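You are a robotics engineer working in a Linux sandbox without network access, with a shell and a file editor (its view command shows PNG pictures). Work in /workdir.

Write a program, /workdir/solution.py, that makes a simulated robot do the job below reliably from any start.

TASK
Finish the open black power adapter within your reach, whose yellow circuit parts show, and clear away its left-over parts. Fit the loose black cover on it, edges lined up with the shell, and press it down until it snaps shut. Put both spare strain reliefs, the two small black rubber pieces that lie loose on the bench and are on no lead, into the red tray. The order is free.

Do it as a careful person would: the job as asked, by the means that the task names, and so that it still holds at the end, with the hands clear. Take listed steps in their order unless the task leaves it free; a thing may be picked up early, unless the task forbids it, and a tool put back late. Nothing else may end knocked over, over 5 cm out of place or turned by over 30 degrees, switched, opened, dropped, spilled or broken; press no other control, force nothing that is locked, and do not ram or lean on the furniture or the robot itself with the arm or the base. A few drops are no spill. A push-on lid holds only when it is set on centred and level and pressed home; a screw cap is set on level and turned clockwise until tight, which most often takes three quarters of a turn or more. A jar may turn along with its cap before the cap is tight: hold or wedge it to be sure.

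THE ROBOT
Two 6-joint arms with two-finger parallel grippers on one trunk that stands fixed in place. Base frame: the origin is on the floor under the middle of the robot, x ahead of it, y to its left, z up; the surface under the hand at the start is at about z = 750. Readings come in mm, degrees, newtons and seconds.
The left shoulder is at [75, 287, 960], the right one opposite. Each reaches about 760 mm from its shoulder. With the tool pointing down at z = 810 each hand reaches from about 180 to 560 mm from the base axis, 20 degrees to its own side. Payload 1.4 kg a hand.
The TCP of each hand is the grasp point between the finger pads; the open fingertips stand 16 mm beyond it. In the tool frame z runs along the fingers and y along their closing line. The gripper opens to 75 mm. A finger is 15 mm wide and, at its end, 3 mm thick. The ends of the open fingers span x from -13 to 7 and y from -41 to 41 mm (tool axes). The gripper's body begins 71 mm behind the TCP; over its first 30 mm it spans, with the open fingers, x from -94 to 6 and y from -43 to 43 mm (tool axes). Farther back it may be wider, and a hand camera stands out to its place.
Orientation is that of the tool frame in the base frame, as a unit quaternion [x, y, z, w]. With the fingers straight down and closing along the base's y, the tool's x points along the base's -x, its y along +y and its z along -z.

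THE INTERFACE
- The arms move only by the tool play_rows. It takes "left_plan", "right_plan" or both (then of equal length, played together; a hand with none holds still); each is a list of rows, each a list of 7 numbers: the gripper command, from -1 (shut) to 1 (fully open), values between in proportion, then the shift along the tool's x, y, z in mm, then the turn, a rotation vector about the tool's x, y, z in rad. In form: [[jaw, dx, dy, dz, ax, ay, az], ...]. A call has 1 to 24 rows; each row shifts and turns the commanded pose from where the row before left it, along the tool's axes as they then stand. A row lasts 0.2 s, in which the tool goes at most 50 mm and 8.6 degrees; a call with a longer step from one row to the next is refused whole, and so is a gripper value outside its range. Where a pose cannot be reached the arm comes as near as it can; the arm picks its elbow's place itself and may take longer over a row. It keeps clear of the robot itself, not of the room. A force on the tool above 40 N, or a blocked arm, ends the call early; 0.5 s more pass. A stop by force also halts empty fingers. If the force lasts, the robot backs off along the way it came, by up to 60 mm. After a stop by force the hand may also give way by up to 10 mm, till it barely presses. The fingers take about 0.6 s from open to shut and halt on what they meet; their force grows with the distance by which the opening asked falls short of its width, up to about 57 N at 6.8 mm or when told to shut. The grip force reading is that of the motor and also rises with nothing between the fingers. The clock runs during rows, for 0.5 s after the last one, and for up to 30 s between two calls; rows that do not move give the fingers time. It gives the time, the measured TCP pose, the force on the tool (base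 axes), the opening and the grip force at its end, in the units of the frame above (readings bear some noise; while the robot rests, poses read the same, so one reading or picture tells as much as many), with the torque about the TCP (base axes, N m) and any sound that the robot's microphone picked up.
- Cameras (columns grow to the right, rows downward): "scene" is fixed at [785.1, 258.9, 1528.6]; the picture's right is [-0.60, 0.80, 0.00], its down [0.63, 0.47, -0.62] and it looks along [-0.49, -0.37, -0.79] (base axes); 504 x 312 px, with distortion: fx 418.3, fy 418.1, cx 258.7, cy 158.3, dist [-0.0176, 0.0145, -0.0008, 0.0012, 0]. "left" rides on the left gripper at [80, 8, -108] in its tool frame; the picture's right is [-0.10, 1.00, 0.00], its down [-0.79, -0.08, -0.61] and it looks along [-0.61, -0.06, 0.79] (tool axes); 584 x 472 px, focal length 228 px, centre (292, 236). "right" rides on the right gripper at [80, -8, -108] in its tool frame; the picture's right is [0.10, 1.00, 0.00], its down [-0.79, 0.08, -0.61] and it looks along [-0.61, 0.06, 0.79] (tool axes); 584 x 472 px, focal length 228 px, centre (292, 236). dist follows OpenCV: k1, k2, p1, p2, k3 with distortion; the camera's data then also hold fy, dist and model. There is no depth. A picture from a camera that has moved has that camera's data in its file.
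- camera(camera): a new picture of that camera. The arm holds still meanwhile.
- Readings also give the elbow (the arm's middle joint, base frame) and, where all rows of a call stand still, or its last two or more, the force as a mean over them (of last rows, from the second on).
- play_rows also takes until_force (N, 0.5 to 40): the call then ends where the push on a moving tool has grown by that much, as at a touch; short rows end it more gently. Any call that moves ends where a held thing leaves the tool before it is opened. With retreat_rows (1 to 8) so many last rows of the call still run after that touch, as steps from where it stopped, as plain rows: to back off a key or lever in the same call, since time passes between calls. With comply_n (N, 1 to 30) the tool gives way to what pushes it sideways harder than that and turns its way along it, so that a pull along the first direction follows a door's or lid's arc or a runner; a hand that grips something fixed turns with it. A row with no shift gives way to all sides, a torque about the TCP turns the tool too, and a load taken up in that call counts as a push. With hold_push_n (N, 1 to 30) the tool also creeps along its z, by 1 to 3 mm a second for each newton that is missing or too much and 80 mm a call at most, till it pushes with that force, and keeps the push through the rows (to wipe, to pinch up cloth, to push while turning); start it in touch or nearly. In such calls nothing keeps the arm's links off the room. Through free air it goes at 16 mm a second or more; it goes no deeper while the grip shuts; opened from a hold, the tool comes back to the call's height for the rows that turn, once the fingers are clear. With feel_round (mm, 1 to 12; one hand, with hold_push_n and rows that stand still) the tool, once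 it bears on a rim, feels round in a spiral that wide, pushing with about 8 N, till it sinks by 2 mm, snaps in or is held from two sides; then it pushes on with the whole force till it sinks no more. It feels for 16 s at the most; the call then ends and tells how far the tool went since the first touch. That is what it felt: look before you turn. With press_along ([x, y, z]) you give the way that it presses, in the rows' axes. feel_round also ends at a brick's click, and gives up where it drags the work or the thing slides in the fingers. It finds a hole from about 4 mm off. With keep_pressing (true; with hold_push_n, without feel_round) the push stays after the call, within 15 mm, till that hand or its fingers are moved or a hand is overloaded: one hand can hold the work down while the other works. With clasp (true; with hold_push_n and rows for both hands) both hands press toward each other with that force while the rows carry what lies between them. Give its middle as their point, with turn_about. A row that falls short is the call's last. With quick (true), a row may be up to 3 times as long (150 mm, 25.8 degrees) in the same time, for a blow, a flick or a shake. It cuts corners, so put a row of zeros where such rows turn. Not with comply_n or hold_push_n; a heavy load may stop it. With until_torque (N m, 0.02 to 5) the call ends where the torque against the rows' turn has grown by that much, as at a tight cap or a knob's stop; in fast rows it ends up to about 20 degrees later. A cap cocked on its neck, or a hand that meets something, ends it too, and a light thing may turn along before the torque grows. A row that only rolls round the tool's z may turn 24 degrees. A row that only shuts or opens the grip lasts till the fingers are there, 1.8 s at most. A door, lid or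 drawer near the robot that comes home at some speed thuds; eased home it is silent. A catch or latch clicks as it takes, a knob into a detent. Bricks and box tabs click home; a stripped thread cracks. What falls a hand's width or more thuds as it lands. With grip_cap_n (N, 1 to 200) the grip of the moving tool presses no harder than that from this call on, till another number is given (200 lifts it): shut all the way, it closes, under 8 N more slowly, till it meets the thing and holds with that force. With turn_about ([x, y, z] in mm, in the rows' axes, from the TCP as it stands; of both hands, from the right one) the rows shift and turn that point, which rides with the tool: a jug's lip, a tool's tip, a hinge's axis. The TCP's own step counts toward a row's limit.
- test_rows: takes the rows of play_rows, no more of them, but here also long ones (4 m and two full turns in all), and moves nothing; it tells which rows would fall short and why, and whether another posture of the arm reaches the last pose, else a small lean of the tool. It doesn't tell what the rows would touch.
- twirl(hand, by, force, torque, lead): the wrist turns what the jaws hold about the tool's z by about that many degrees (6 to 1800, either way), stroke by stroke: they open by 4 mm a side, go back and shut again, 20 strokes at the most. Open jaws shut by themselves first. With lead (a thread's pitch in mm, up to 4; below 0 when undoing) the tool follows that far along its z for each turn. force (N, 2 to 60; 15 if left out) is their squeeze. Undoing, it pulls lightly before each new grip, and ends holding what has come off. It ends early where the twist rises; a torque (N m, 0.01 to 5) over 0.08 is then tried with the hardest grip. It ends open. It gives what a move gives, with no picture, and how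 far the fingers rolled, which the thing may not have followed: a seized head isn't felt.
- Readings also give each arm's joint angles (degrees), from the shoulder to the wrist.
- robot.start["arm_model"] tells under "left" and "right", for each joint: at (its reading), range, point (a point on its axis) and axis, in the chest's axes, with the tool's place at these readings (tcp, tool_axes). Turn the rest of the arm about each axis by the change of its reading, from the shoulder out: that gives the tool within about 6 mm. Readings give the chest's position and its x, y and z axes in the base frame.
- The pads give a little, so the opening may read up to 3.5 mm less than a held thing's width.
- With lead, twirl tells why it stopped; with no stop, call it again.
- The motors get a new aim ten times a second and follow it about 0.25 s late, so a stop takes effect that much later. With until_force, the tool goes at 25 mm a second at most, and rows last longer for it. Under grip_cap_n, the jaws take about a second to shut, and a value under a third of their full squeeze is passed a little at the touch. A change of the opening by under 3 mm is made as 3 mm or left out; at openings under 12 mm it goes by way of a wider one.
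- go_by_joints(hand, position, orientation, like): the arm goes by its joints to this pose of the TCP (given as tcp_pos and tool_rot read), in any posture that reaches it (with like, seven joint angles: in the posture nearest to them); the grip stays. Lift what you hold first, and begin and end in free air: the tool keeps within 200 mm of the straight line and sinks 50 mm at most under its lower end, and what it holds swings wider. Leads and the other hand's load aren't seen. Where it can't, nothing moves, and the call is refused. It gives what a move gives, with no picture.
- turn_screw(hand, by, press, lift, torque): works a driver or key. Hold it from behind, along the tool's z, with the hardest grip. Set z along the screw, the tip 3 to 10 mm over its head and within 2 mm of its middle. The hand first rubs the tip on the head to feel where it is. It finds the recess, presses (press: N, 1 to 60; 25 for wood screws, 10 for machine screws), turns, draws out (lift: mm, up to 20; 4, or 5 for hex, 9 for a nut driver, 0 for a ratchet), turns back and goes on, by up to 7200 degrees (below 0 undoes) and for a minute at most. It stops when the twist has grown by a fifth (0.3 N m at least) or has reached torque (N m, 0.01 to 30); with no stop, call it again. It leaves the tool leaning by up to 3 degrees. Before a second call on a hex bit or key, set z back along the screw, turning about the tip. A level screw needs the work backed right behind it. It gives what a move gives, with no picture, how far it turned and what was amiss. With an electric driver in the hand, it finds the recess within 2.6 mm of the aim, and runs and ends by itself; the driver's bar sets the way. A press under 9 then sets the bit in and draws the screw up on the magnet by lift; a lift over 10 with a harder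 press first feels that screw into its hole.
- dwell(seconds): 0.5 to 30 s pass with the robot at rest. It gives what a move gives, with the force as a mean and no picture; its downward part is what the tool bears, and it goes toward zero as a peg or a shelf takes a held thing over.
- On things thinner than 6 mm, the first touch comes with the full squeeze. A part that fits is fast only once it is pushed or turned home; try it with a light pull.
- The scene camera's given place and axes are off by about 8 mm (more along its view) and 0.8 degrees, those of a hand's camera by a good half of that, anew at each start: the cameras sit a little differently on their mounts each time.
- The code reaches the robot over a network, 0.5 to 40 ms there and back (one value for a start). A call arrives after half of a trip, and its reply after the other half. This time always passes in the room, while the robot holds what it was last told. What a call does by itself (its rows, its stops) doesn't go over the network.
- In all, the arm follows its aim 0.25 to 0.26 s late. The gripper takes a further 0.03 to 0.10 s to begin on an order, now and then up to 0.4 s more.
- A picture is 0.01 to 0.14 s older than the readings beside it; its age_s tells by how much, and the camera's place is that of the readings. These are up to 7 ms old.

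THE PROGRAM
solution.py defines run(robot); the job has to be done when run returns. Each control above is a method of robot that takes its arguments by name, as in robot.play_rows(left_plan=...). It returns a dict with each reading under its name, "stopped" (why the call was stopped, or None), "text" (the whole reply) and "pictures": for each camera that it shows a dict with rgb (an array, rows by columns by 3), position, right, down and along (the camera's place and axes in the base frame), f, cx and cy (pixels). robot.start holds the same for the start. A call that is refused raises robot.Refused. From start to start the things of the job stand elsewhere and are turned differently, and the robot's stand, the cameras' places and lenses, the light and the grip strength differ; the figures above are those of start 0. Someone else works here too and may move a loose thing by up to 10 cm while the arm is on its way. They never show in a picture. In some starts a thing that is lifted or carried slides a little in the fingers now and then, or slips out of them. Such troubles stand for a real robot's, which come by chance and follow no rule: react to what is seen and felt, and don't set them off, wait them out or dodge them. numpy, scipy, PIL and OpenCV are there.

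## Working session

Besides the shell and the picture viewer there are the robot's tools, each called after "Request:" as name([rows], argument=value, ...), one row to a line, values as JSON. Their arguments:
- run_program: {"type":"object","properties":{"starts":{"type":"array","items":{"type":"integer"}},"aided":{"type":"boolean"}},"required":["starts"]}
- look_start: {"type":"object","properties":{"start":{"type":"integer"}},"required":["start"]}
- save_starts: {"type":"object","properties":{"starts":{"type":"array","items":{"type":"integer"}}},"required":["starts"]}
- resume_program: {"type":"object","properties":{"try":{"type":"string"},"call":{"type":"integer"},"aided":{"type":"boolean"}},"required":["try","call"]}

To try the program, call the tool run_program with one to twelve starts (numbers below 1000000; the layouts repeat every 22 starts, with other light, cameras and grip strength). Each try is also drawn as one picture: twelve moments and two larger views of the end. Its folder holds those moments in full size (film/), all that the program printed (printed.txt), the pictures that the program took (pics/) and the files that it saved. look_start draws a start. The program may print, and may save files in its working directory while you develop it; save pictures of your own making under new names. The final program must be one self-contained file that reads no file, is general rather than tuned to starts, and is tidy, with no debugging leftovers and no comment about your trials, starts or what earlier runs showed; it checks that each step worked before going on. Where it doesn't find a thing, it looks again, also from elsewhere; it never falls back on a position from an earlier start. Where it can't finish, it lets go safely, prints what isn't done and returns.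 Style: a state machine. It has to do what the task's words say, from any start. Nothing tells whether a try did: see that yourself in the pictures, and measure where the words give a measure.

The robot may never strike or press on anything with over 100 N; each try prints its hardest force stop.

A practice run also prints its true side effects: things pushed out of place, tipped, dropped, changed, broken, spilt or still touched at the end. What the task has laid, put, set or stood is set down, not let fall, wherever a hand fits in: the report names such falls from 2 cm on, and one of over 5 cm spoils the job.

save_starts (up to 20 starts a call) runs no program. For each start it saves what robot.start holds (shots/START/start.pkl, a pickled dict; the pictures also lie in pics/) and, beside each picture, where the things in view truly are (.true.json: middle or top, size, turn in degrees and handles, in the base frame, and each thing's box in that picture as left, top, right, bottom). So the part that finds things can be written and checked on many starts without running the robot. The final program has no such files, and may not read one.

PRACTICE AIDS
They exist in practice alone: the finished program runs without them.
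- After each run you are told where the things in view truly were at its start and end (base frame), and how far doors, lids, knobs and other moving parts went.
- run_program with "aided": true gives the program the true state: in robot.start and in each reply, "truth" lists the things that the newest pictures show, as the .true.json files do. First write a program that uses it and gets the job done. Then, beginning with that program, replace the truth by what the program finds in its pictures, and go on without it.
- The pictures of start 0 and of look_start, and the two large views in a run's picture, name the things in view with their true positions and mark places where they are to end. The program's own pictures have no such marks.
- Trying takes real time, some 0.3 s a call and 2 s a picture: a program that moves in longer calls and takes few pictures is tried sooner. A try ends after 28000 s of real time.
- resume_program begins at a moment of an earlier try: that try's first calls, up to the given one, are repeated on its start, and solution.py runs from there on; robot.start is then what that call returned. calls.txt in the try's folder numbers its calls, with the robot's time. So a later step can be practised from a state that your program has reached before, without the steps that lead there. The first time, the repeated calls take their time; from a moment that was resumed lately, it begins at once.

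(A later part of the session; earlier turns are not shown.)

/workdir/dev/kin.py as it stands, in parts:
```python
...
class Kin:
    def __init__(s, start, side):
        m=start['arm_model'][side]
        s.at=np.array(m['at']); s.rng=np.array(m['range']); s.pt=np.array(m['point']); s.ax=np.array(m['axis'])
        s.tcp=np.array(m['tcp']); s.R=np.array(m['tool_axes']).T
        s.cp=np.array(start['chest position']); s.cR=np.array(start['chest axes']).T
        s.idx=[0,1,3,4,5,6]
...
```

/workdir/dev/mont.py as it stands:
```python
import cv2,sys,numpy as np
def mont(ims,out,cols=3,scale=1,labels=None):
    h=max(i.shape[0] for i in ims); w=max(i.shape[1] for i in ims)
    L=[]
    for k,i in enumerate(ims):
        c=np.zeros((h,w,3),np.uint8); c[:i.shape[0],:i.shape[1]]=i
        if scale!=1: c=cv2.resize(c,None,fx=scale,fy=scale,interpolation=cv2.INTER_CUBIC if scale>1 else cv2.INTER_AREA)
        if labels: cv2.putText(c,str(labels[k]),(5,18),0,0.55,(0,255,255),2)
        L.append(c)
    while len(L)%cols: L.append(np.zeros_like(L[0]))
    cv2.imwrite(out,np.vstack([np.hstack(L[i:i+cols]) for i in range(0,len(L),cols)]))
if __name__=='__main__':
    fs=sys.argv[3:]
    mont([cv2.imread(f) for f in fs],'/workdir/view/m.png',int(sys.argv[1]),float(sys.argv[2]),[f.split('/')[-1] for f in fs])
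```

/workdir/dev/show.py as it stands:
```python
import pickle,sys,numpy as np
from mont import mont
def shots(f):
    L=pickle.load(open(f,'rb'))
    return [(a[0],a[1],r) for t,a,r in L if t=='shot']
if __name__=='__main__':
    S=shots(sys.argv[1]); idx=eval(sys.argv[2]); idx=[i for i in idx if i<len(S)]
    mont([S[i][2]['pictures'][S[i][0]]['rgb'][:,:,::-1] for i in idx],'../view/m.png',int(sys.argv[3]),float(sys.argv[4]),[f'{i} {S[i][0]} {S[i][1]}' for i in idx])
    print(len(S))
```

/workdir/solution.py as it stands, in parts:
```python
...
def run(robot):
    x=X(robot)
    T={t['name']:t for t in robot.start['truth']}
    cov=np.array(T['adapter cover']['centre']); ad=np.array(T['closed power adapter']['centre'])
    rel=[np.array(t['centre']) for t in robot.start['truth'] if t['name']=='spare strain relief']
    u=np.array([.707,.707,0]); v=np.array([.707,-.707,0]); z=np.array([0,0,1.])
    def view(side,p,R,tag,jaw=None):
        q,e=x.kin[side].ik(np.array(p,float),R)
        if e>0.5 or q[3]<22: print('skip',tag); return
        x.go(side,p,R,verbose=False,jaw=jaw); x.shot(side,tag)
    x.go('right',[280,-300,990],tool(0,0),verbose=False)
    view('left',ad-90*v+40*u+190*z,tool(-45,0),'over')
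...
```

View /workdir/view/m.png

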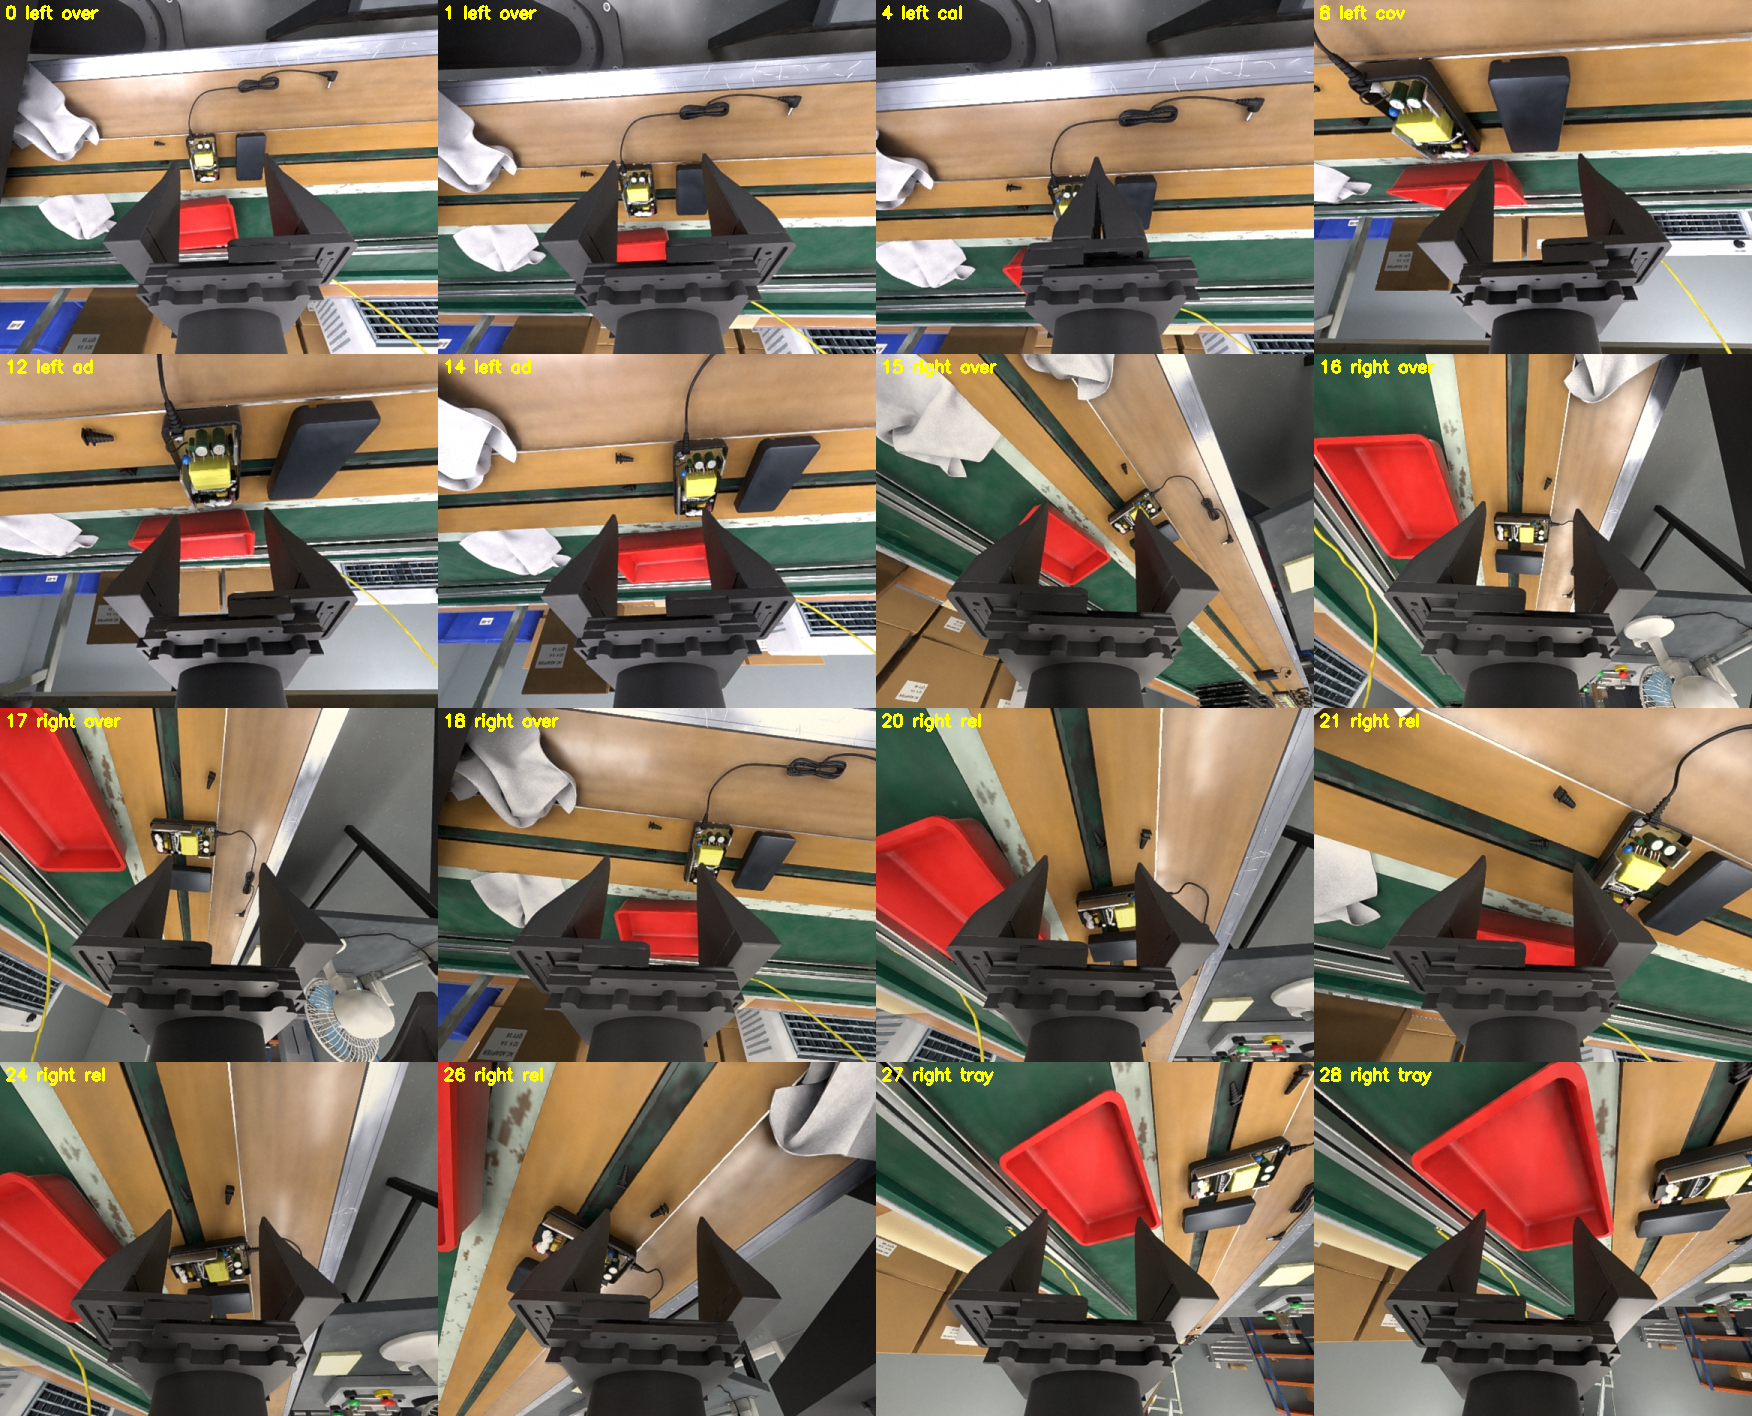

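```bash
cd /workdir/dev; python3 -c "
from show import *
import cv2
S=shots('../runs/005_start12/log.pkl')
g=lambda i:S[i][2]['pictures'][S[i][0]]['rgb'][:,:,::-1]
gam=lambda a:(255*(a/255.)**0.5).astype(np.uint8)
mont([gam(g(12)[80:190,90:240]),gam(g(20)[130:240,240:390]),gam(g(21)[100:210,230:380]),gam(g(27)[0:110,430:580]),gam(g(16)[120:230,220:370]),gam(g(14)[100:210,190:340])],'../view/z.png',3,4)
print(g(20)[175:180,270:310:2,1]); print(g(20)[150,275:305:2])
"
```

```text
[[119 104  21  52  58  63  45  49  45  44  47  21  32  58  38   6  24  14
   56 133]
 [119 117  29  40  58  61  49  49  49  44  47  21  38  55  37  10  16  15
   48 133]
 [117 120  37  25  58  59  54  47  48  46  46  31  34  47  37  23   6  13
   32 135]
 [117 121  47  22  58  60  61  45  48  47  48  43  20  44  54  29  14  10
   25 137]
 [118 121  62  15  57  59  67  45  48  49  46  44  11  45  53  24  43  12
   15 138]]
[[ 66  73  67]
 [ 36  41  39]
 [ 36  40  41]
 [ 39  42  43]
 [ 44  51  44]
 [ 51  61  44]
 [ 50  60  42]
 [ 48  56  40]
 [ 48  57  40]
 [ 49  58  42]
 [ 47  55  42]
 [ 43  49  40]
 [ 37  43  34]
 [ 29  38  34]
 [ 48  81 108]]
```

View /workdir/view/z.png

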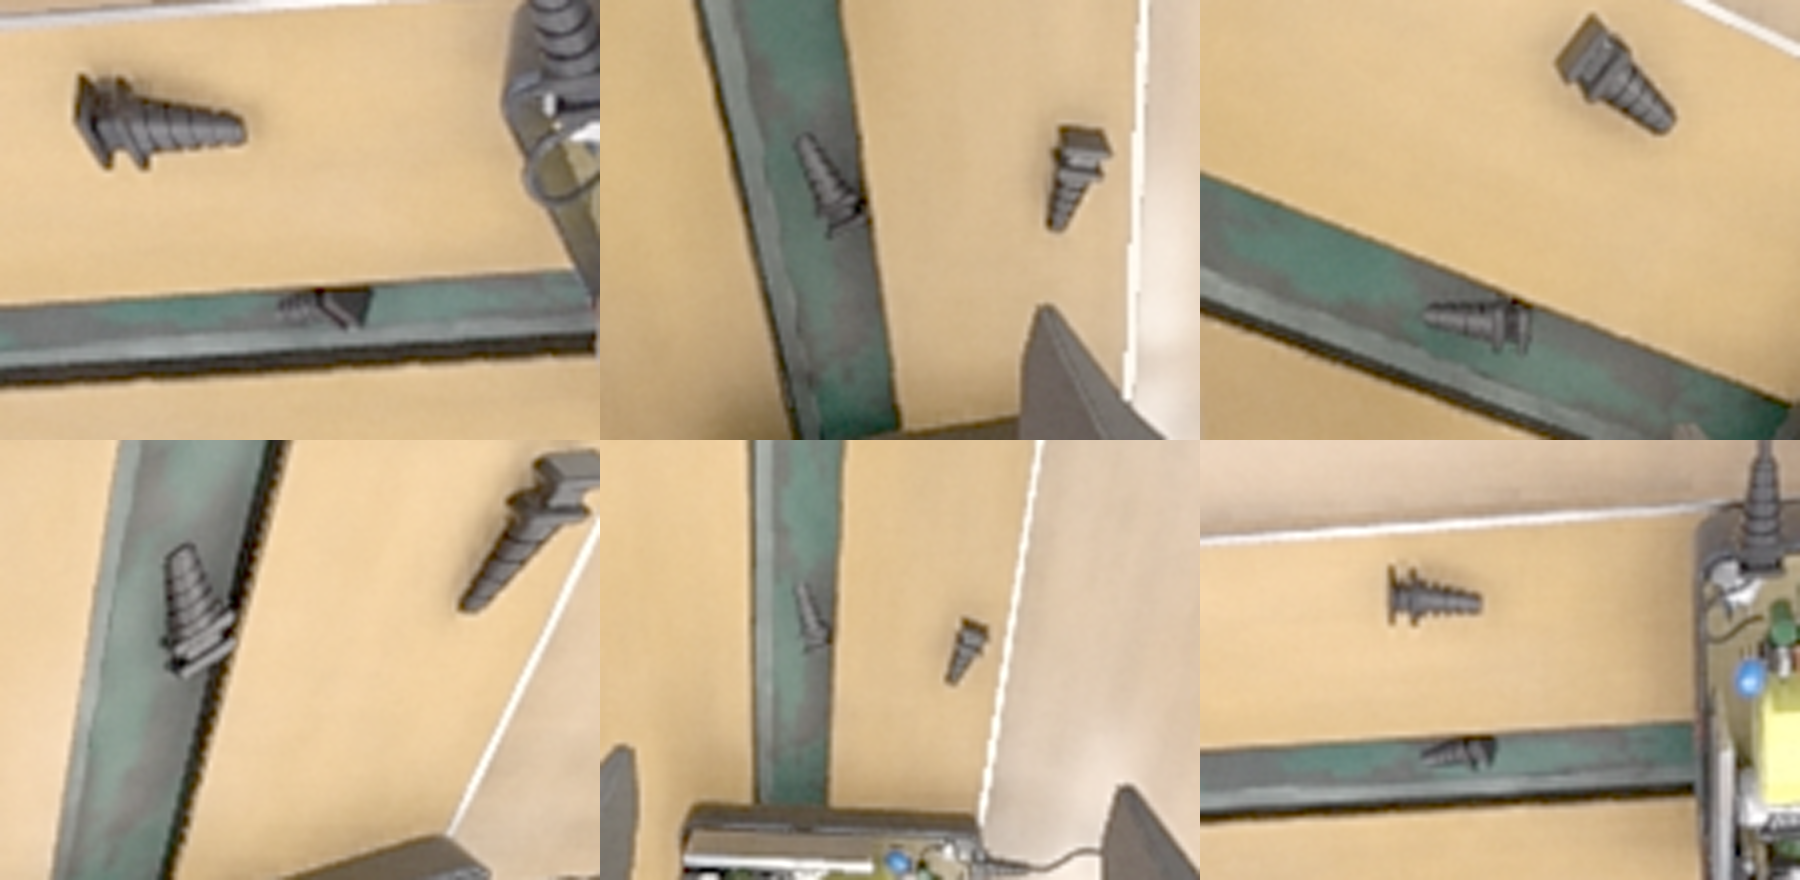

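```bash
cd /workdir/dev; cat > rect.py <<'EOF'
from show import *
import cv2,json
def cam(p): return np.array(p['position'],float),np.array([p['right'],p['down'],p['along']],float).T
def proj(p,X,C=None,R=None):
    if C is None: C,R=cam(p)
    Y=(X-C)@R; x=Y[...,0]/Y[...,2]; y=Y[...,1]/Y[...,2]
    if 'dist' in p:
        k1,k2,p1,p2,k3=p['dist']; r2=x*x+y*y; g=1+k1*r2+k2*r2*r2+k3*r2**3
        x,y=x*g+2*p1*x*y+p2*(r2+2*x*x),y*g+p1*(r2+2*y*y)+2*p2*x*y
    return np.stack([p['f']*x+p['cx'],p.get('fy',p['f'])*y+p['cy']],-1)
def rect(p,o,ang=47,z=756,C=None,R=None,ur=(-300,250),wr=(-220,200),res=1):
    a=np.radians(ang); u=np.array([np.cos(a),np.sin(a),0]); w=np.array([np.sin(a),-np.cos(a),0])
    U,W=np.meshgrid(np.arange(*ur,res),np.arange(*wr,res))
    X=np.r_[o[:2],z]+U[...,None]*u+W[...,None]*w
    m=proj(p,X,C,R).astype(np.float32)
    return cv2.remap(np.ascontiguousarray(p['rgb'][:,:,::-1]),m[...,0],m[...,1],cv2.INTER_CUBIC)
if __name__=='__main__':
    for s in range(0,40,3):
        d=pickle.load(open(f'../shots/{s}/start.pkl','rb'))
        print(s,[(c,p['f'],p['cx'],p['cy'],'dist' in p,p['rgb'].shape) for c,p in d['pictures'].items() if c!='scene'])
    ims=[]
    for s in (0,3,7):
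        d=pickle.load(open(f'../shots/{s}/start.pkl','rb'))
        T={t['name']:t for t in json.load(open(f'../shots/{s}/pics/000_scene.true.json'))['things']}
        ims.append(rect(d['pictures']['scene'],T['closed power adapter']['centre']))
    S=shots('../runs/005_start12/log.pkl')
    for i in (0,15,18):
        ims.append(rect(S[i][2]['pictures'][S[i][0]],[453,49]))
    for im in ims:
        for w in range(-200,200,50): cv2.line(im,(0,w+220),(20,w+220),(0,255,255)); cv2.putText(im,str(w),(22,w+224),0,.4,(0,255,255))
        cv2.drawMarker(im,(300,220),(255,0,255))
    mont(ims,'../view/m.png',3)
EOF
python3 rect.py
```

```text
0 [('right', 227.6, 292.0, 236.0, False, (472, 584, 3)), ('left', 227.6, 292.0, 236.0, False, (472, 584, 3))]
3 [('right', 227.6, 292.0, 236.0, False, (472, 584, 3)), ('left', 227.6, 292.0, 236.0, False, (472, 584, 3))]
6 [('right', 227.6, 292.0, 236.0, False, (472, 584, 3)), ('left', 227.6, 292.0, 236.0, False, (472, 584, 3))]
9 [('right', 227.6, 292.0, 236.0, False, (472, 584, 3)), ('left', 227.6, 292.0, 236.0, False, (472, 584, 3))]
12 [('right', 227.6, 292.0, 236.0, False, (472, 584, 3)), ('left', 227.6, 292.0, 236.0, False, (472, 584, 3))]
15 [('right', 227.6, 292.0, 236.0, False, (472, 584, 3)), ('left', 227.6, 292.0, 236.0, False, (472, 584, 3))]
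18 [('right', 227.6, 292.0, 236.0, False, (472, 584, 3)), ('left', 227.6, 292.0, 236.0, False, (472, 584, 3))]
21 [('right', 227.6, 292.0, 236.0, False, (472, 584, 3)), ('left', 227.6, 292.0, 236.0, False, (472, 584, 3))]
24 [('right', 227.6, 292.0, 236.0, False, (472, 584, 3)), ('left', 227.6, 292.0, 236.0, False, (472, 584, 3))]
27 [('right', 227.6, 292.0, 236.0, False, (472, 584, 3)), ('left', 227.6, 292.0, 236.0, False, (472, 584, 3))]
30 [('right', 227.6, 292.0, 236.0, False, (472, 584, 3)), ('left', 227.6, 292.0, 236.0, False, (472, 584, 3))]
33 [('right', 227.6, 292.0, 236.0, False, (472, 584, 3)), ('left', 227.6, 292.0, 236.0, False, (472, 584, 3))]
36 [('right', 227.6, 292.0, 236.0, False, (472, 584, 3)), ('left', 227.6, 292.0, 236.0, False, (472, 584, 3))]
39 [('right', 227.6, 292.0, 236.0, False, (472, 584, 3)), ('left', 227.6, 292.0, 236.0, False, (472, 584, 3))]
```

View /workdir/view/m.png

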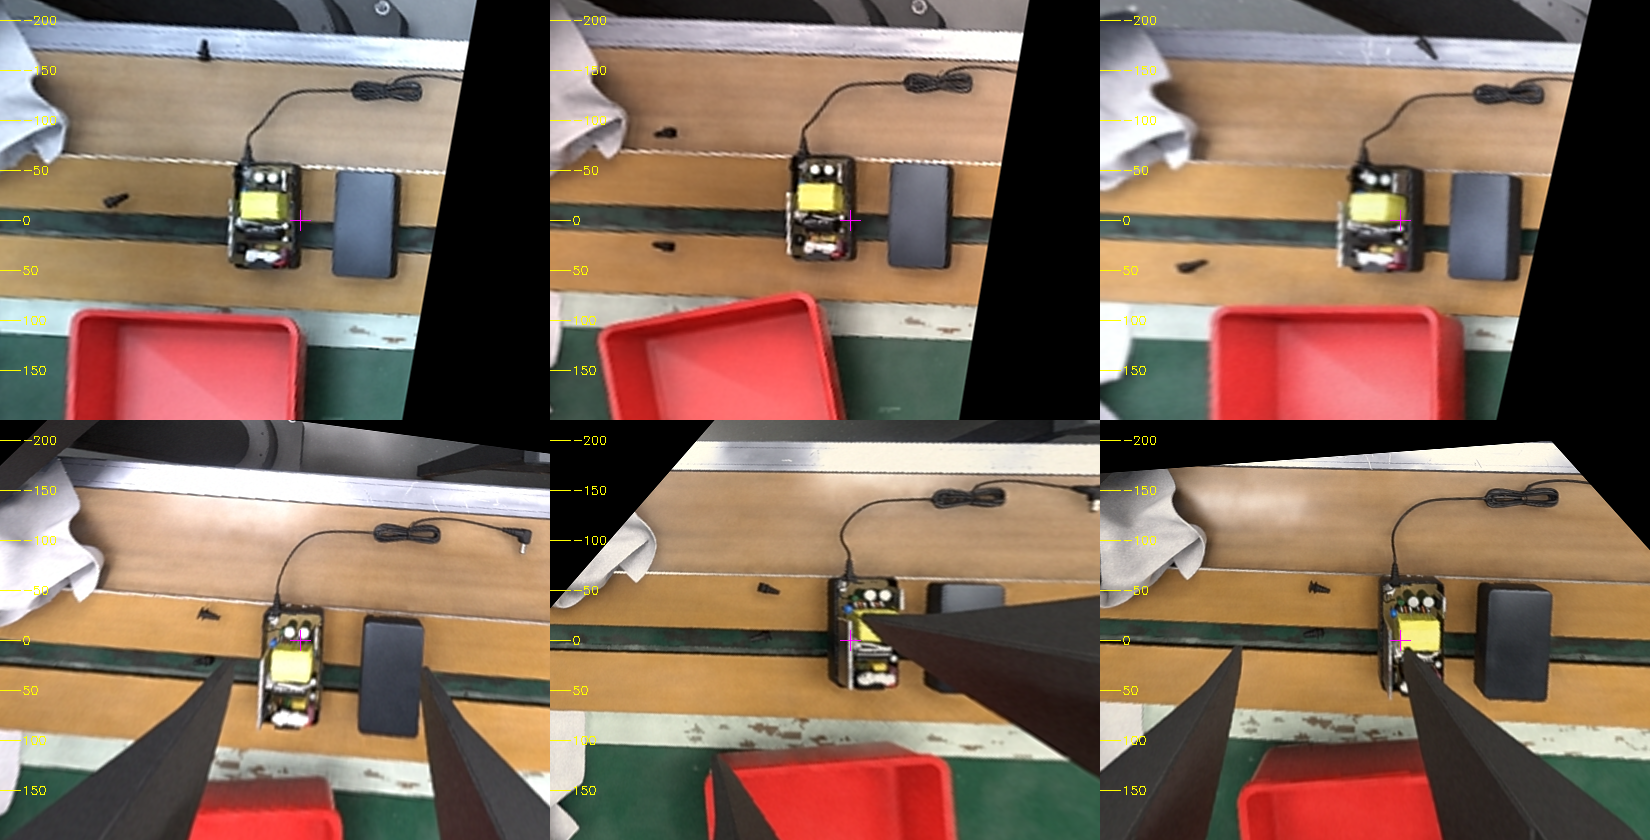

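```bash
cd /workdir/dev; cat > vis.py <<'EOF'
import numpy as np, cv2
from scipy.spatial.transform import Rotation as Rot
def frame(R=np.eye(3),p=(0,0,0)):
    T=np.eye(4); T[:3,:3]=R; T[:3,3]=p; return T
def twist(x): return frame(Rot.from_rotvec(np.radians(x[3:6])).as_matrix(),x[:3])
def flat(x,y,z,yaw): return twist(np.array([x,y,z,0,0,yaw],float))
inv=np.linalg.inv
def app(T,X): return X@T[:3,:3].T+T[:3,3]
def nudge(T,x): return frame(Rot.from_rotvec(np.radians(x[3:6])).as_matrix()@T[:3,:3],T[:3,3]+x[:3])
def between(A,B): return np.r_[B[:3,3]-A[:3,3],np.degrees(Rot.from_matrix(B[:3,:3]@A[:3,:3].T).as_rotvec())]
class View:
    def __init__(s,p):
        s.rgb=p['rgb'].astype(np.float32); s.f=p['f']; s.c=np.array([p['cx'],p['cy']])-0.5
        R=np.array([p['right'],p['down'],p['along']],float).T
        s.told=frame(Rot.from_matrix(R).as_matrix(),p['position'])
        s.grey=s.rgb@np.array([.3,.59,.11],np.float32)
        s.warm=s.rgb[...,0]-s.rgb[...,2]
    def pix(s,Y): return s.f*Y[...,:2]/np.maximum(Y[...,2:],1.)+s.c
    def project(s,cam,X): return s.pix(app(inv(cam),X))
def sample(img,P):
    P=np.asarray(P,np.float32); sh=P.shape[:-1]
    Q=P.reshape(-1,sh[-1],2)
    out=cv2.remap(img,Q[...,0],Q[...,1],cv2.INTER_LINEAR,borderMode=cv2.BORDER_REPLICATE)
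    return out.reshape(sh+img.shape[2:])
def find_edges(img,P,N,reach):
    """offset along N of the steepest rise of img"""
    t=np.arange(-reach-1.5,reach+1.51,.5)
    Tn=np.stack([-N[:,1],N[:,0]],1)
    prof=sum(sample(img,P[:,None]+t[None,:,None]*N[:,None]+k*Tn[:,None]) for k in(-1,0,1))/3
    d=prof[:,4:]-prof[:,:-4]; t=t[2:-2]
    k=np.argmax(d[:,1:-1]*(1-.3*(t[1:-1]/reach)**2),1)+1; i=np.arange(len(k))
    a,b,c=d[i,k-1],d[i,k],d[i,k+1]
    off=t[k]+.5*np.clip(.5*(a-c)/np.minimum(a-2*b+c,-1e-6),-1,1)
    return off,b
def solve(res,x,sig,x0,scale):
    for _ in range(4):
        r=res(x); J=np.stack([(res(x+1e-3*e)-r)/1e-3 for e in np.eye(len(x))],1)
        w=1/(1+(r/scale)**2)**2
        H=J.T@(J*w[:,None])+np.diag(1/sig**2)
        x=x-np.linalg.solve(H,J.T@(w*r)+(x-x0)/sig**2)
    return x,H
def hand_mask(side,w=75):
    m=np.zeros((472,584),np.uint8)
    polys=[[(229,200),(246,225),(246,350),(105,345),(120,305),(200,245)],[(352,192),(375,215),(495,305),(500,345),(345,345)],[(150,335),(290,335),(290,310),(500,300),(450,430),(400,472),(210,472),(165,420)]]
    for p in polys: cv2.fillPoly(m,[np.array(p,np.int32)],1)
    m=cv2.dilate(m,np.ones((13,13)))
    return m if side=='left' else m[:,::-1].copy()
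def free(mask,P):
    Q=np.round(P).astype(int); ok=(Q[...,0]>3)&(Q[...,0]<580)&(Q[...,1]>3)&(Q[...,1]<468)
    return ok&(mask[np.clip(Q[...,1],0,471),np.clip(Q[...,0],0,583)]==0)
def rbox(L,W,r,rings,n=7):
    a=np.radians(np.linspace(0,90,n)); out=[]
    for z,inset in rings:
        for k,(sx,sy) in enumerate(((1,1),(-1,1),(-1,-1),(1,-1))):
            b=a+k*np.pi/2
            out.append(np.c_[sx*(L/2-r)+(r-inset)*np.cos(b),sy*(W/2-r)+(r-inset)*np.sin(b),np.full(n,z)])
    return np.vstack(out)
def outline(P,step=3):
    """samples of the convex outline: vertex pairs, fractions, outward normals"""
    h=cv2.convexHull(P.astype(np.float32),returnPoints=False)[:,0]
    a,b=h,np.roll(h,-1); d=P[b]-P[a]; ln=np.linalg.norm(d,axis=1); cum=np.r_[0,np.cumsum(ln)]
    s=np.arange(0,cum[-1],step); k=np.searchsorted(cum,s,'right')-1
    N=np.stack([d[k,1],-d[k,0]],1)/ln[k,None]
    if np.mean(np.sum(N*(P[a[k]]-P.mean(0)),1))<0: N=-N
    return a[k],b[k],((s-cum[k])/ln[k])[:,None],N
EOF
cat > cal1.py <<'EOF'
from vis import *
from show import *
import sys,time
np.set_printoptions(precision=1,suppress=True,linewidth=200)
# bench frame: x across (away), y along; origin under the true adapter centre
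LINES=np.array([[-160,750,1],[-55,756,1],[-3,756,-1],[19,756,1],[80,756,-1]],float)
def woodmap(v):
    r,g,b=v.rgb.transpose(2,0,1)+1
    q=(r-b)/(r+b); h=(g-b)/np.maximum(r-b,1)
    wood=np.clip((q-.06)/.08,0,1)*np.clip((h-.2)/.1,0,1)*np.clip((.95-h)/.1,0,1)*np.clip((r-60)/20,0,1)
    return wood.astype(np.float32)
def coarse(v,cam,mask,rng,sig):
    wood=woodmap(v)
    us,vs=np.meshgrid(np.arange(8,584,9),np.arange(8,330,7)); P=np.c_[us.ravel(),vs.ravel()]
    P=P[mask[P[:,1],P[:,0]]==0]
    ray=np.c_[(P-v.c)/v.f,np.ones(len(P))]@cam[:3,:3].T
    ok=ray[:,2]/np.linalg.norm(ray,axis=1)<-.3; P=P[ok]; ray=ray[ok].astype(np.float32)
    val=wood[P[:,1],P[:,0]]-.4
    mu=np.zeros(5); S=np.diag(sig**2)
    for it in range(12):
        x=rng.multivariate_normal(mu,S,300)
        Rm=Rot.from_rotvec(np.radians(x[:,2:])).as_matrix().astype(np.float32)
        dx=Rm[:,0]@ray.T; dz=Rm[:,2]@ray.T
        w=(cam[0,3]+x[:,:1])+(754-cam[2,3]-x[:,1:2])*dx/dz
        e=((w>-160)&(w<80))*1.-2.5*((w>-3)&(w<19))
        sc=e@val-1.0*np.sum((x/sig)**2,1)
        el=x[np.argsort(-sc)[:30]]; d=el-mu; mu=el.mean(0); S=d.T@d/len(d)*.7+.3*S*.5
    return nudge(cam,np.r_[mu[0],0,mu[1:]])
def bench_samples(v,cam,mask,L,reach):
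    ys=cam[1,3]+120*np.sinh(np.linspace(-2,2,160))
    out=[]
    for k,(x,z,s) in enumerate(L):
        if k==1 and cam[0,3]>x-30: continue
        X=np.c_[np.full(len(ys),x),ys,np.full(len(ys),z)]
        P=v.project(cam,X); Tn=v.project(cam,X+[0,1,0])-P; N=np.c_[-Tn[:,1],Tn[:,0]]; N/=np.linalg.norm(N,axis=1)[:,None]+1e-9
        N*=np.sign(np.sum(N*(v.project(cam,X+[s,0,0])-P),1))[:,None]
        ok=free(mask,P)&(app(inv(cam),X)[:,2]>20)
        if ok.sum()<3: continue
        off,st=find_edges(v.warm,P[ok],N[ok],reach); g=st>15
        out.append(np.c_[np.full(g.sum(),k),ys[ok][g],(P[ok]+off[:,None]*N[ok])[g],N[ok][g]])
    return np.vstack(out)
def bench_res(v,cam,L,B):
    k=B[:,0].astype(int)
    return np.sum((v.project(cam,np.c_[L[k,0],B[:,1],L[k,1]])-B[:,2:4])*B[:,4:6],1)
def cover_pts(p): # L,W,H,r,fillet
    L,W,H,r,f=p
    return rbox(L,W,r,[(0,0),(H-f,0),(H-f*.5,f*.134),(H-f*.134,f*.5),(H,f)])
def box_samples(v,cam,mask,X,reach):
    P=v.project(cam,X); a,b,t,N=outline(P); Q=v.project(cam,X[a]*(1-t)+X[b]*t)
    ok=free(mask,Q)
    if ok.sum()<3: return np.zeros((0,7))
    off,st=find_edges(v.rgb[...,0].copy(),Q[ok],N[ok],reach); g=st>25
    return np.c_[a[ok],b[ok],t[ok],Q[ok]+off[:,None]*N[ok],N[ok]][g]
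def box_res(v,cam,X,B):
    t=B[:,2:3]
    return np.sum((v.project(cam,X[B[:,0].astype(int)]*(1-t)+X[B[:,1].astype(int)]*t)-B[:,3:5])*B[:,5:7],1)
def draw(v,sets,k=1):
    im=cv2.resize(v.rgb[:,:,::-1].astype(np.uint8),None,fx=k,fy=k,interpolation=cv2.INTER_CUBIC)
    for P,c in sets:
        for p in P:
            if abs(p).max()<5000: cv2.circle(im,tuple(int(x) for x in np.round((p+.5)*k-.5)),1 if k>1 else 0,c,-1)
    return im
if __name__=='__main__':
    rng=np.random.default_rng(0); D=[]; ims=[]
    for run in ['003_start0','005_start4','005_start9','005_start12','005_start19'][1:]:
        L=pickle.load(open(f'../runs/{run}/log.pkl','rb'))
        T={t['name']:t for t in L[0][2]['truth']}
        B=flat(*T['closed power adapter']['centre'][:2],0,-45); cov=app(inv(B),np.array(T['adapter cover']['centre']))
        print(run,cov)
        for i,(side,tag,r) in enumerate(shots(f'../runs/{run}/log.pkl')):
            if tag in('cal','tray'): continue
            v=View(r['pictures'][side]); told=inv(B)@v.told; mask=hand_mask(side)
            cam=coarse(v,told,mask,rng,np.array([12,8,3,3,3.]))
            for reach in (8,4,2,2):
                S=bench_samples(v,cam,mask,LINES,reach)
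                x,_=solve(lambda x:bench_res(v,nudge(cam,x),LINES,S),np.zeros(6),np.array([5,1e-3,5,2,2,2]),np.zeros(6),reach/2)
                cam=nudge(cam,x)
            rr=bench_res(v,cam,LINES,S)
            print(i,side,tag,between(told,cam),len(S),round(np.mean(abs(rr)<1),2))
            D.append(dict(run=run,i=i,side=side,tag=tag,cam=cam,told=told,cov=cov,B=B))
            if run=='005_start4': ims.append(draw(v,[(v.project(cam,np.c_[np.full(300,l[0]),np.linspace(-400,400,300),np.full(300,l[1])]),(255,0,255)) for l in LINES]))
    pickle.dump(D,open('cal1.pkl','wb'))
    mont(ims[::2],'../view/m.png',4,.75)
EOF
python3 cal1.py
```

```text
005_start4 [  4.2  94.8 765. ]
0 left over [ 4.8 -0.  15.7  0.1  4.5  0.7] 518 0.99
1 left over [ 1.5 -0.  16.5  0.   4.3  0.3] 425 0.95
5 left mid [-3.1 -0.  15.1  0.   4.5  0.7] 480 0.84
6 left mid [-3.6  0.  12.1 -0.5  4.4  0.8] 369 0.86
7 left cov [-6.8 -0.  10.1 -0.7  4.9  0.7] 340 0.76
8 left cov [-10.   -0.    8.5  -0.6   4.2   0.8] 307 0.78
9 left cov [-11.    0.  -15.2  -0.6  -1.1   0.8] 319 0.77
10 left cov [-8.5 -0.   9.1 -0.7  4.5  0.7] 372 0.79
11 left ad [-12.1  -0.  -23.2  -0.3  -1.5   0.6] 355 0.79
12 left ad [-10.6  -0.    8.   -0.2   4.1   0.8] 324 0.77
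13 left ad [-11.   -0.  -17.1   0.   -1.2   0.7] 337 0.78
14 left ad [-6.8  0.   8.6  0.3  3.9  0.7] 396 0.74
15 right over [16.8  0.  -7.6 -3.2  2.1 -2.1] 334 0.73
16 right over [ 9.3  0.  -9.4 -3.4  1.9 -2.2] 245 0.7
17 right over [ 9.4  0.  -7.4 -3.5  1.8 -1.9] 207 0.79
18 right over [17.4  0.  -8.6 -3.6  0.9 -1.8] 502 0.78
19 right rel [10.2 -0.  -4.8 -3.5  0.9 -1.9] 354 0.75
20 right rel [10.7 -0.  -3.5 -3.5  0.8 -2.1] 297 0.75
21 right rel [  7.   -0.  -16.   -3.9  -1.6  -1.9] 187 0.63
22 right rel [ 6.2  0.  -4.5 -3.5  1.1 -2.4] 130 0.88
005_start9 [  4.2  94.8 765. ]
0 left mid [-3.6  0.   7.3 -0.8  3.9  2.9] 371 0.81
1 left cov [-9.6 -0.   4.5 -1.8  3.9  2.7] 283 0.74
2 left cov [-8.  -0.   4.5 -1.8  4.2  2.6] 341 0.77
3 left ad [ -9.    0.  -26.5  -1.6  -1.5   2.6] 357 0.77
4 left ad [-9.6 -0.   5.4 -1.5  4.1  2.7] 319 0.77
5 left ad [-10.   -0.  -22.   -1.   -1.5   2.8] 329 0.78
6 left ad [-4.6 -0.   7.2 -0.3  4.3  2.9] 404 0.75
7 right rel [ 9.4  0.   2.2 -0.5  3.4 -0.1] 343 0.79
8 right rel [-2.3  0.  -7.9 -1.9  0.8 -0.2] 167 0.95
9 right rel [ 8.2  0.  -0.  -0.5  3.7  0.2] 349 0.76
10 right rel [10.4 -0.  -2.4  0.2  3.9 -0.2] 208 0.87
005_start12 [  4.2  94.8 765. ]
0 left over [ 4.3 -0.  12.1 -0.6  5.2  1.9] 516 0.85
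1 left over [-0.2 -0.  13.9 -0.8  5.2  1.8] 420 0.89
5 left mid [-4.9 -0.  12.1 -1.1  5.3  2.1] 466 0.82
6 left mid [-4.6  0.   9.2 -1.4  5.2  1.8] 372 0.8
7 left cov [-7.9 -0.   6.  -2.5  5.8  1.9] 383 0.78
8 left cov [-10.7   0.    5.5  -2.5   5.1   1.8] 303 0.75
9 left cov [-10.9  -0.  -19.9  -2.2  -0.5   2. ] 321 0.74
10 left cov [-6.9  0.   5.8 -2.4  5.3  1.7] 367 0.77
11 left ad [-11.8   0.  -28.   -1.8  -0.7   1.7] 373 0.77
12 left ad [-11.8  -0.    5.1  -1.7   5.2   1.8] 315 0.76
13 left ad [-11.3   0.  -21.5  -1.3  -0.6   1.9] 330 0.76
14 left ad [-7.2 -0.   9.  -0.6  5.7  2. ] 405 0.75
15 right over [17.8  0.  -4.3 -1.6  2.3 -0.8] 344 0.75
16 right over [ 9.1  0.  -6.5 -2.2  1.8 -0.9] 261 0.7
17 right over [ 9.3  0.  -2.3 -2.3  1.8 -0.8] 206 0.8
18 right over [12.2 -0.  -2.2 -1.7  0.8 -0.5] 529 0.78
19 right rel [ 3.9  0.  -4.5 -2.1  1.5 -0.9] 237 0.78
20 right rel [ 1.5 -0.  -2.8 -1.7  1.  -0.6] 168 0.92
21 right rel [ -1.4  -0.  -53.5  -6.6  -9.4  -2.9] 177 0.63
22 right rel [-3.6  0.  -8.3 -2.3  0.8 -0.9] 163 1.0
23 right rel [ 7.1  0.  -2.9 -2.1  1.2 -0.9] 208 0.8
24 right rel [ 5.3 -0.  -0.9 -2.2  0.9 -0.9] 167 0.9
25 right rel [ 6.7 -0.  -2.7 -1.9  0.4 -0.6] 334 0.76
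26 right rel [-14.4   0.    0.4  -2.2  -2.8  -1.1] 175 1.0
005_start19 [  3.5  95.5 765. ]
0 left over [-7.2 -0.   2.2  2.  -1.1 -1.6] 450 0.88
4 left mid [-8.2  0.   2.7  2.3 -0.8 -1.3] 431 0.79
5 left mid [-9.3 -0.   1.   2.2 -0.8 -1.3] 370 0.8
6 left cov [ -7.9   0.  -29.4   2.   -6.3  -2.6] 277 0.69
7 left cov [-9.5  0.   4.1  3.1 -0.7 -1.2] 284 0.76
8 left cov [-10.    0.    3.    2.8  -0.7  -1.1] 314 0.77
9 left cov [-7.9 -0.   4.7  3.1 -0.4 -1.3] 318 0.76
10 left ad [ -9.3   0.  -28.2   2.7  -6.8  -0.9] 292 0.82
11 left ad [-8.9 -0.   3.6  2.7 -1.1 -1.1] 290 0.75
12 left ad [-8.4 -0.   1.8  2.3 -1.1 -1.2] 324 0.76
13 left ad [-6.5 -0.   0.9  2.  -1.  -1.3] 394 0.75
14 right rel [-11.7  -0.    1.7  -2.3  -1.6   1. ] 184 0.84
15 right rel [  3.7  -0.  -11.1  -2.4   2.4   1. ] 152 0.99
16 right rel [-51.    0.  -57.4  -2.6 -21.    0.7] 250 0.98
17 right rel [-62.9   0.   26.6  -2.4 -17.7   0.6] 202 0.74
```

```bash
cd /workdir/dev; cat > cal2.py <<'EOF'
from cal1 import *
from scipy.optimize import least_squares
from scipy.sparse import lil_matrix
np.set_printoptions(precision=2,suppress=True,linewidth=200)
D=pickle.load(open('cal1.pkl','rb'))
SH={r:shots(f'../runs/{r}/log.pkl') for r in set(d['run'] for d in D)}
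V=[]
for d in D:
    e=between(d['told'],d['cam'])
    if e[2]<-13 or abs(e[0])>20 or d['tag']=='rel': continue
    v=View(SH[d['run']][d['i']][2]['pictures'][d['side']]); d['v']=v; d['mask']=hand_mask(d['side'])
    # slide along the bench until the cover fits
    X=app(flat(4,95,756,0),cover_pts([104,58,19,6,2])); best=[]
    for dy in np.arange(-40,40,1.):
        S=box_samples(v,nudge(d['cam'],np.r_[0,dy,0,0,0,0]),d['mask'],X,2); best.append((len(S),dy))
    n,dy=max(best); d['cam']=nudge(d['cam'],np.r_[0,dy,0,0,0,0]); V.append(d)
print(len(V))
g=np.r_[LINES[:,0],750,756,756,  6,2,19,104,58,0]   # xs, z0, z1(white top), z4, r, fillet,H,L,W, yaw
g0=g.copy(); gs=np.r_[[10]*5,3,1,1,3,2,1,.3,.3,1]
def model(g):
    L=LINES.copy(); L[:,0]=g[:5]; L[0,1]=g[5]; L[1,1]=g[6]; L[4,1]=g[7]
    return L,app(flat(4,95,756,g[13]),cover_pts([g[11],g[12],g[10],g[8],g[9]]))
for reach in (5,3,2,2):
    L,X=model(g)
    for d in V: d['S']=bench_samples(d['v'],d['cam'],d['mask'],L,reach); d['C']=box_samples(d['v'],d['cam'],d['mask'],X,reach)
    for it in range(3):
        H=np.diag(1/gs**2); b=(g-g0)/gs**2; keep=[]
        for d in V:
            def res(z):
                L,X=model(g+z[6:]); c=nudge(d['cam'],z[:6])
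                return np.r_[bench_res(d['v'],c,L,d['S']),box_res(d['v'],c,X,d['C'])]
            n=6+len(g); r=res(np.zeros(n)); J=np.stack([(res(1e-3*e)-r)/1e-3 for e in np.eye(n)],1)
            w=1/(1+(r/(reach/2.5))**2)**2; A=J.T@(J*w[:,None]); A[:6,:6]+=np.eye(6)*.01; bb=J.T@(w*r)
            Ai=inv(A[:6,:6]); H+=A[6:,6:]-A[6:,:6]@Ai@A[:6,6:]; b+=bb[6:]-A[6:,:6]@Ai@bb[:6]; keep.append((Ai,A[:6,6:],bb[:6])); d['r']=r
        dg=-np.linalg.solve(H,b); g=g+dg
        for d,(Ai,Ab,bb) in zip(V,keep): d['cam']=nudge(d['cam'],-Ai@(bb+Ab@dg))
    print(reach,g,np.median(np.abs(np.concatenate([d['r'] for d in V]))))
L,X=model(g)
for d in V:
    tcp=None
    r=SH[d['run']][d['i']][2]; side=d['side']
    tcp=inv(d['B'])@frame(Rot.from_quat(r[side+'_tool_rot']).as_matrix(),r[side+'_tcp_pos'])
    true=d['cam']@inv(d['told'])@tcp
    k=d['S'][:,0]; rr=d['r']
    print(d['run'][4:],d['i'],side,np.round(between(tcp,true),1),len(d['C']),np.array([np.median(rr[:len(k)][k==j]) if (k==j).any() else 0 for j in range(5)]),np.round(r[side+'_joint angles']))
ims=[]
for d in V[:12]:
    P=d['v'].project(d['cam'],X); a,b,t,N=outline(P,5); Q=P[a]*(1-t)+P[b]*t
    im=draw(d['v'],[(Q,(255,0,255))]+[(d['v'].project(d['cam'],np.c_[np.full(200,l[0]),np.linspace(-200,300,200),np.full(200,l[1])]),(255,255,0)) for l in L],3)
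    c=(P.mean(0)*3).astype(int); ims.append(im[max(0,c[1]-250):c[1]+250,c[0]-290:c[0]+290])
mont(ims[4:10],'../view/m.png',3)
pickle.dump([{k:d[k] for k in ('run','i','side','cam','told','B')} for d in V],open('cal2.pkl','wb'))
EOF
python3 cal2.py
```

```text
40
5 [-154.79  -50.59    2.02   28.07   89.36  745.14  755.85  755.76    8.66    7.64   20.17  103.97   58.1     0.09] 0.1498109242118896
3 [-155.62  -50.45    2.6    28.81   90.83  746.46  755.86  755.4     6.3     5.02   19.5   103.96   58.01    0.01] 0.12759790316284692
2 [-155.82  -50.45    2.69   28.99   91.18  747.25  755.83  755.38    5.97    4.5    19.43  104.01   57.95    0.01] 0.11816293969804582
2 [-155.85  -50.46    2.7    29.     91.19  747.21  755.84  755.4     5.95    4.47   19.43  104.01   57.95    0.01] 0.11751801594527343
start4 0 left [-11.5   0.8   9.5   0.    1.4   0.7] 42 [ 0.03 -0.07  0.1   0.44  0.08] [ 26.  38.   0.  57.  84.  90. -18.]
start4 1 left [-8.8 -1.4  9.4 -0.   2.1  0.3] 31 [ 0.03 -0.05  0.07  0.45  0.09] [ 25.  34.   0.  81.  66.  90. -19.]
start4 5 left [-10.7   0.7   8.1  -0.    2.5   0.7] 55 [ 0.02 -0.03  0.15  0.26  0.08] [ 26.  36.   0.  83.  52.  87. -19.]
start4 6 left [-9.7 -3.2  4.7 -0.4  2.5  0.8] 74 [-0.04  0.05  0.11 -0.04 -0.09] [26. 33.  0. 90. 38. 92.  6.]
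start4 7 left [-11.1  -2.2   0.7  -0.6   2.6   0.7] 121 [ 0.    0.01 -0.01 -0.18 -0.06] [ 19.  32.   0.  88.  28.  76. -21.]
start4 8 left [-10.6  -1.9   0.3  -0.6   2.7   0.7] 124 [ 0.    0.06 -0.02  0.02  0.01] [ 19.  38.   0.  93.  16.  76. -21.]
start4 10 left [-10.8  -2.    0.5  -0.7   2.8   0.7] 111 [ 0.    0.06  0.07 -0.02 -0.04] [ 19.  33.   0.  93.  22.  75. -22.]
start4 12 left [-11.4   1.1  -0.   -0.2   2.7   0.8] 135 [ 0.    0.04  0.01 -0.01 -0.  ] [ 31.  29.   0. 105.  11.  82. -12.]
start4 14 left [-11.8   1.5   3.9   0.3   2.5   0.7] 103 [ 0.    0.04  0.14  0.09 -0.01] [39. 29.  0. 93. 38. 88. -6.]
start4 15 right [ 6.3 -0.4 -4.1 -3.2 -1.4 -2.3] 15 [0.   0.   0.21 0.23 0.03] [39. 32.  0. 64. 83. 90. 39.]
start4 16 right [ 4.4 -4.6 -3.7 -3.1 -1.6 -2.4] 52 [0.08 0.   0.21 0.12 0.03] [43. 44.  0. 55. 80. 90. -1.]
start4 17 right [ 5.6 -4.4 -7.7 -3.4 -1.3 -2.1] 33 [0.   0.   0.17 0.21 0.03] [48. 48.  0. 48. 73. 90.  3.]
start4 18 right [12.6 -4.4 -7.4 -3.6 -1.7 -1.9] 81 [ 0.03 -0.04  0.26  0.37  0.05] [43. 42.  0. 62. 77. 90. 88.]
start9 0 left [-10.4   1.5   0.5  -0.7   2.    2.9] 76 [-0.02 -0.02 -0.01 -0.08 -0.09] [25. 63.  0. 36. 61. 92.  5.]
start9 1 left [-9.3  4.1 -3.5 -1.8  2.4  2.7] 123 [ 0.    0.01 -0.13 -0.04  0.03] [ 19.  67.   0.  39.  42.  76. -22.]
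start9 2 left [-9.1  3.5 -4.  -1.8  2.5  2.6] 117 [ 0.    0.02 -0.08 -0.13  0.01] [ 19.  65.   0.  37.  47.  76. -22.]
start9 4 left [-9.8  7.5 -3.3 -1.5  2.4  2.7] 137 [ 0.   -0.01 -0.22 -0.1  -0.  ] [ 28.  53.   0.  64.  28.  80. -14.]
start9 6 left [-9.4  7.1 -0.8 -0.4  2.2  2.9] 103 [ 0.   -0.01 -0.05 -0.04 -0.02] [ 35.  57.   0.  46.  58.  86. -10.]
start12 0 left [-12.5   3.2   4.8  -0.6   2.3   1.9] 40 [ 0.01 -0.03  0.06  0.17  0.06] [ 26.  37.   0.  59.  83.  90. -18.]
start12 1 left [-11.2   3.5   5.9  -0.9   3.    1.8] 34 [-0.01 -0.03  0.07  0.24  0.08] [ 25.  34.   0.  81.  65.  90. -19.]
start12 5 left [-13.4   5.8   3.8  -1.1   3.4   2.1] 55 [ 0.01 -0.03  0.02  0.09  0.05] [ 26.  36.   0.  83.  52.  87. -19.]
start12 6 left [-12.3   3.6  -0.3  -1.4   3.4   1.8] 71 [-0.03  0.    0.06 -0.14 -0.03] [26. 32.  0. 91. 38. 92.  6.]
start12 7 left [-12.7   1.5  -6.2  -2.6   3.4   1.9] 119 [ 0.    0.   -0.06 -0.23 -0.01] [ 19.  32.   0.  88.  28.  76. -22.]
start12 8 left [-11.6   2.2  -5.2  -2.5   3.5   1.7] 125 [ 0.    0.01 -0.12  0.03  0.02] [ 19.  37.   0.  93.  17.  76. -22.]
start12 10 left [-9.6  2.3 -5.  -2.5  3.5  1.7] 110 [ 0.    0.02 -0.05 -0.12  0.01] [ 19.  33.   0.  92.  23.  76. -22.]
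start12 12 left [-13.    6.8  -5.7  -1.7   3.5   1.8] 125 [ 0.    0.   -0.09  0.01  0.01] [ 31.  30.   0. 105.  11.  82. -12.]
start12 14 left [-14.3   9.1  -2.   -0.6   3.6   2. ] 103 [ 0.    0.01  0.01 -0.02 -0.01] [39. 29.  0. 93. 38. 88. -6.]
start12 15 right [ 3.   0.1  0.8 -1.6 -1.7 -0.9] 15 [-0.04  0.   -0.06 -0.1  -0.03] [39. 34.  0. 62. 84. 90. 39.]
start12 16 right [ 0.9 -0.6  0.9 -2.1 -2.  -1.1] 44 [ 0.01  0.   -0.06 -0.23 -0.06] [43. 45.  0. 55. 81. 90. -2.]
start12 17 right [ 1.6 -2.  -1.2 -2.2 -1.7 -0.9] 32 [-0.04  0.   -0.07 -0.29 -0.05] [48. 48.  0. 48. 74. 90.  3.]
start12 18 right [ 7.4 -2.  -1.5 -1.7 -1.9 -0.6] 74 [-0.    0.    0.03 -0.02 -0.03] [43. 42.  0. 61. 78. 90. 88.]
start19 0 left [-6.4 -4.8  2.2  2.  -3.1 -1.6] 30 [ 0.04 -0.05  0.07  0.3   0.04] [ 19.  38.   0.  73.  69.  90. -26.]
start19 4 left [-6.6 -2.3  4.1  2.3 -2.6 -1.3] 59 [ 0.01 -0.02  0.06  0.08  0.  ] [ 20.  41.   0.  75.  56.  86. -25.]
start19 5 left [-6.3 -6.1  4.7  2.3 -2.5 -1.3] 79 [ 0.   -0.    0.04  0.08  0.  ] [20. 37.  0. 84. 40. 90.  0.]
start19 7 left [-6.3 -2.5  5.8  3.1 -2.3 -1.1] 133 [ 0.   -0.04 -0.14 -0.01  0.02] [ 14.  42.   0.  84.  22.  73. -26.]
start19 8 left [-7.  -0.7  4.9  2.8 -2.5 -1.1] 122 [ 0.    0.   -0.07 -0.07  0.01] [ 15.  49.   0.  69.  38.  78. -27.]
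start19 9 left [-6.3 -2.7  5.5  3.1 -2.3 -1.2] 123 [ 0.    0.04 -0.08 -0.12 -0.03] [ 13.  39.   0.  83.  28.  72. -27.]
start19 11 left [-5.8 -3.8  6.   2.7 -2.6 -1. ] 124 [ 0.    0.02 -0.11  0.02 -0.01] [ 24.  33.   0. 100.  14.  78. -18.]
start19 12 left [-5.2 -3.6  4.6  2.3 -2.8 -1.2] 146 [ 0.   -0.02 -0.06 -0.05 -0.02] [ 28.  38.   0.  89.  29.  82. -16.]
start19 13 left [-4.8 -5.3  3.5  1.9 -2.9 -1.3] 117 [ 0.    0.01  0.03 -0.   -0.02] [ 32.  31.   0.  90.  39.  86. -12.]
```

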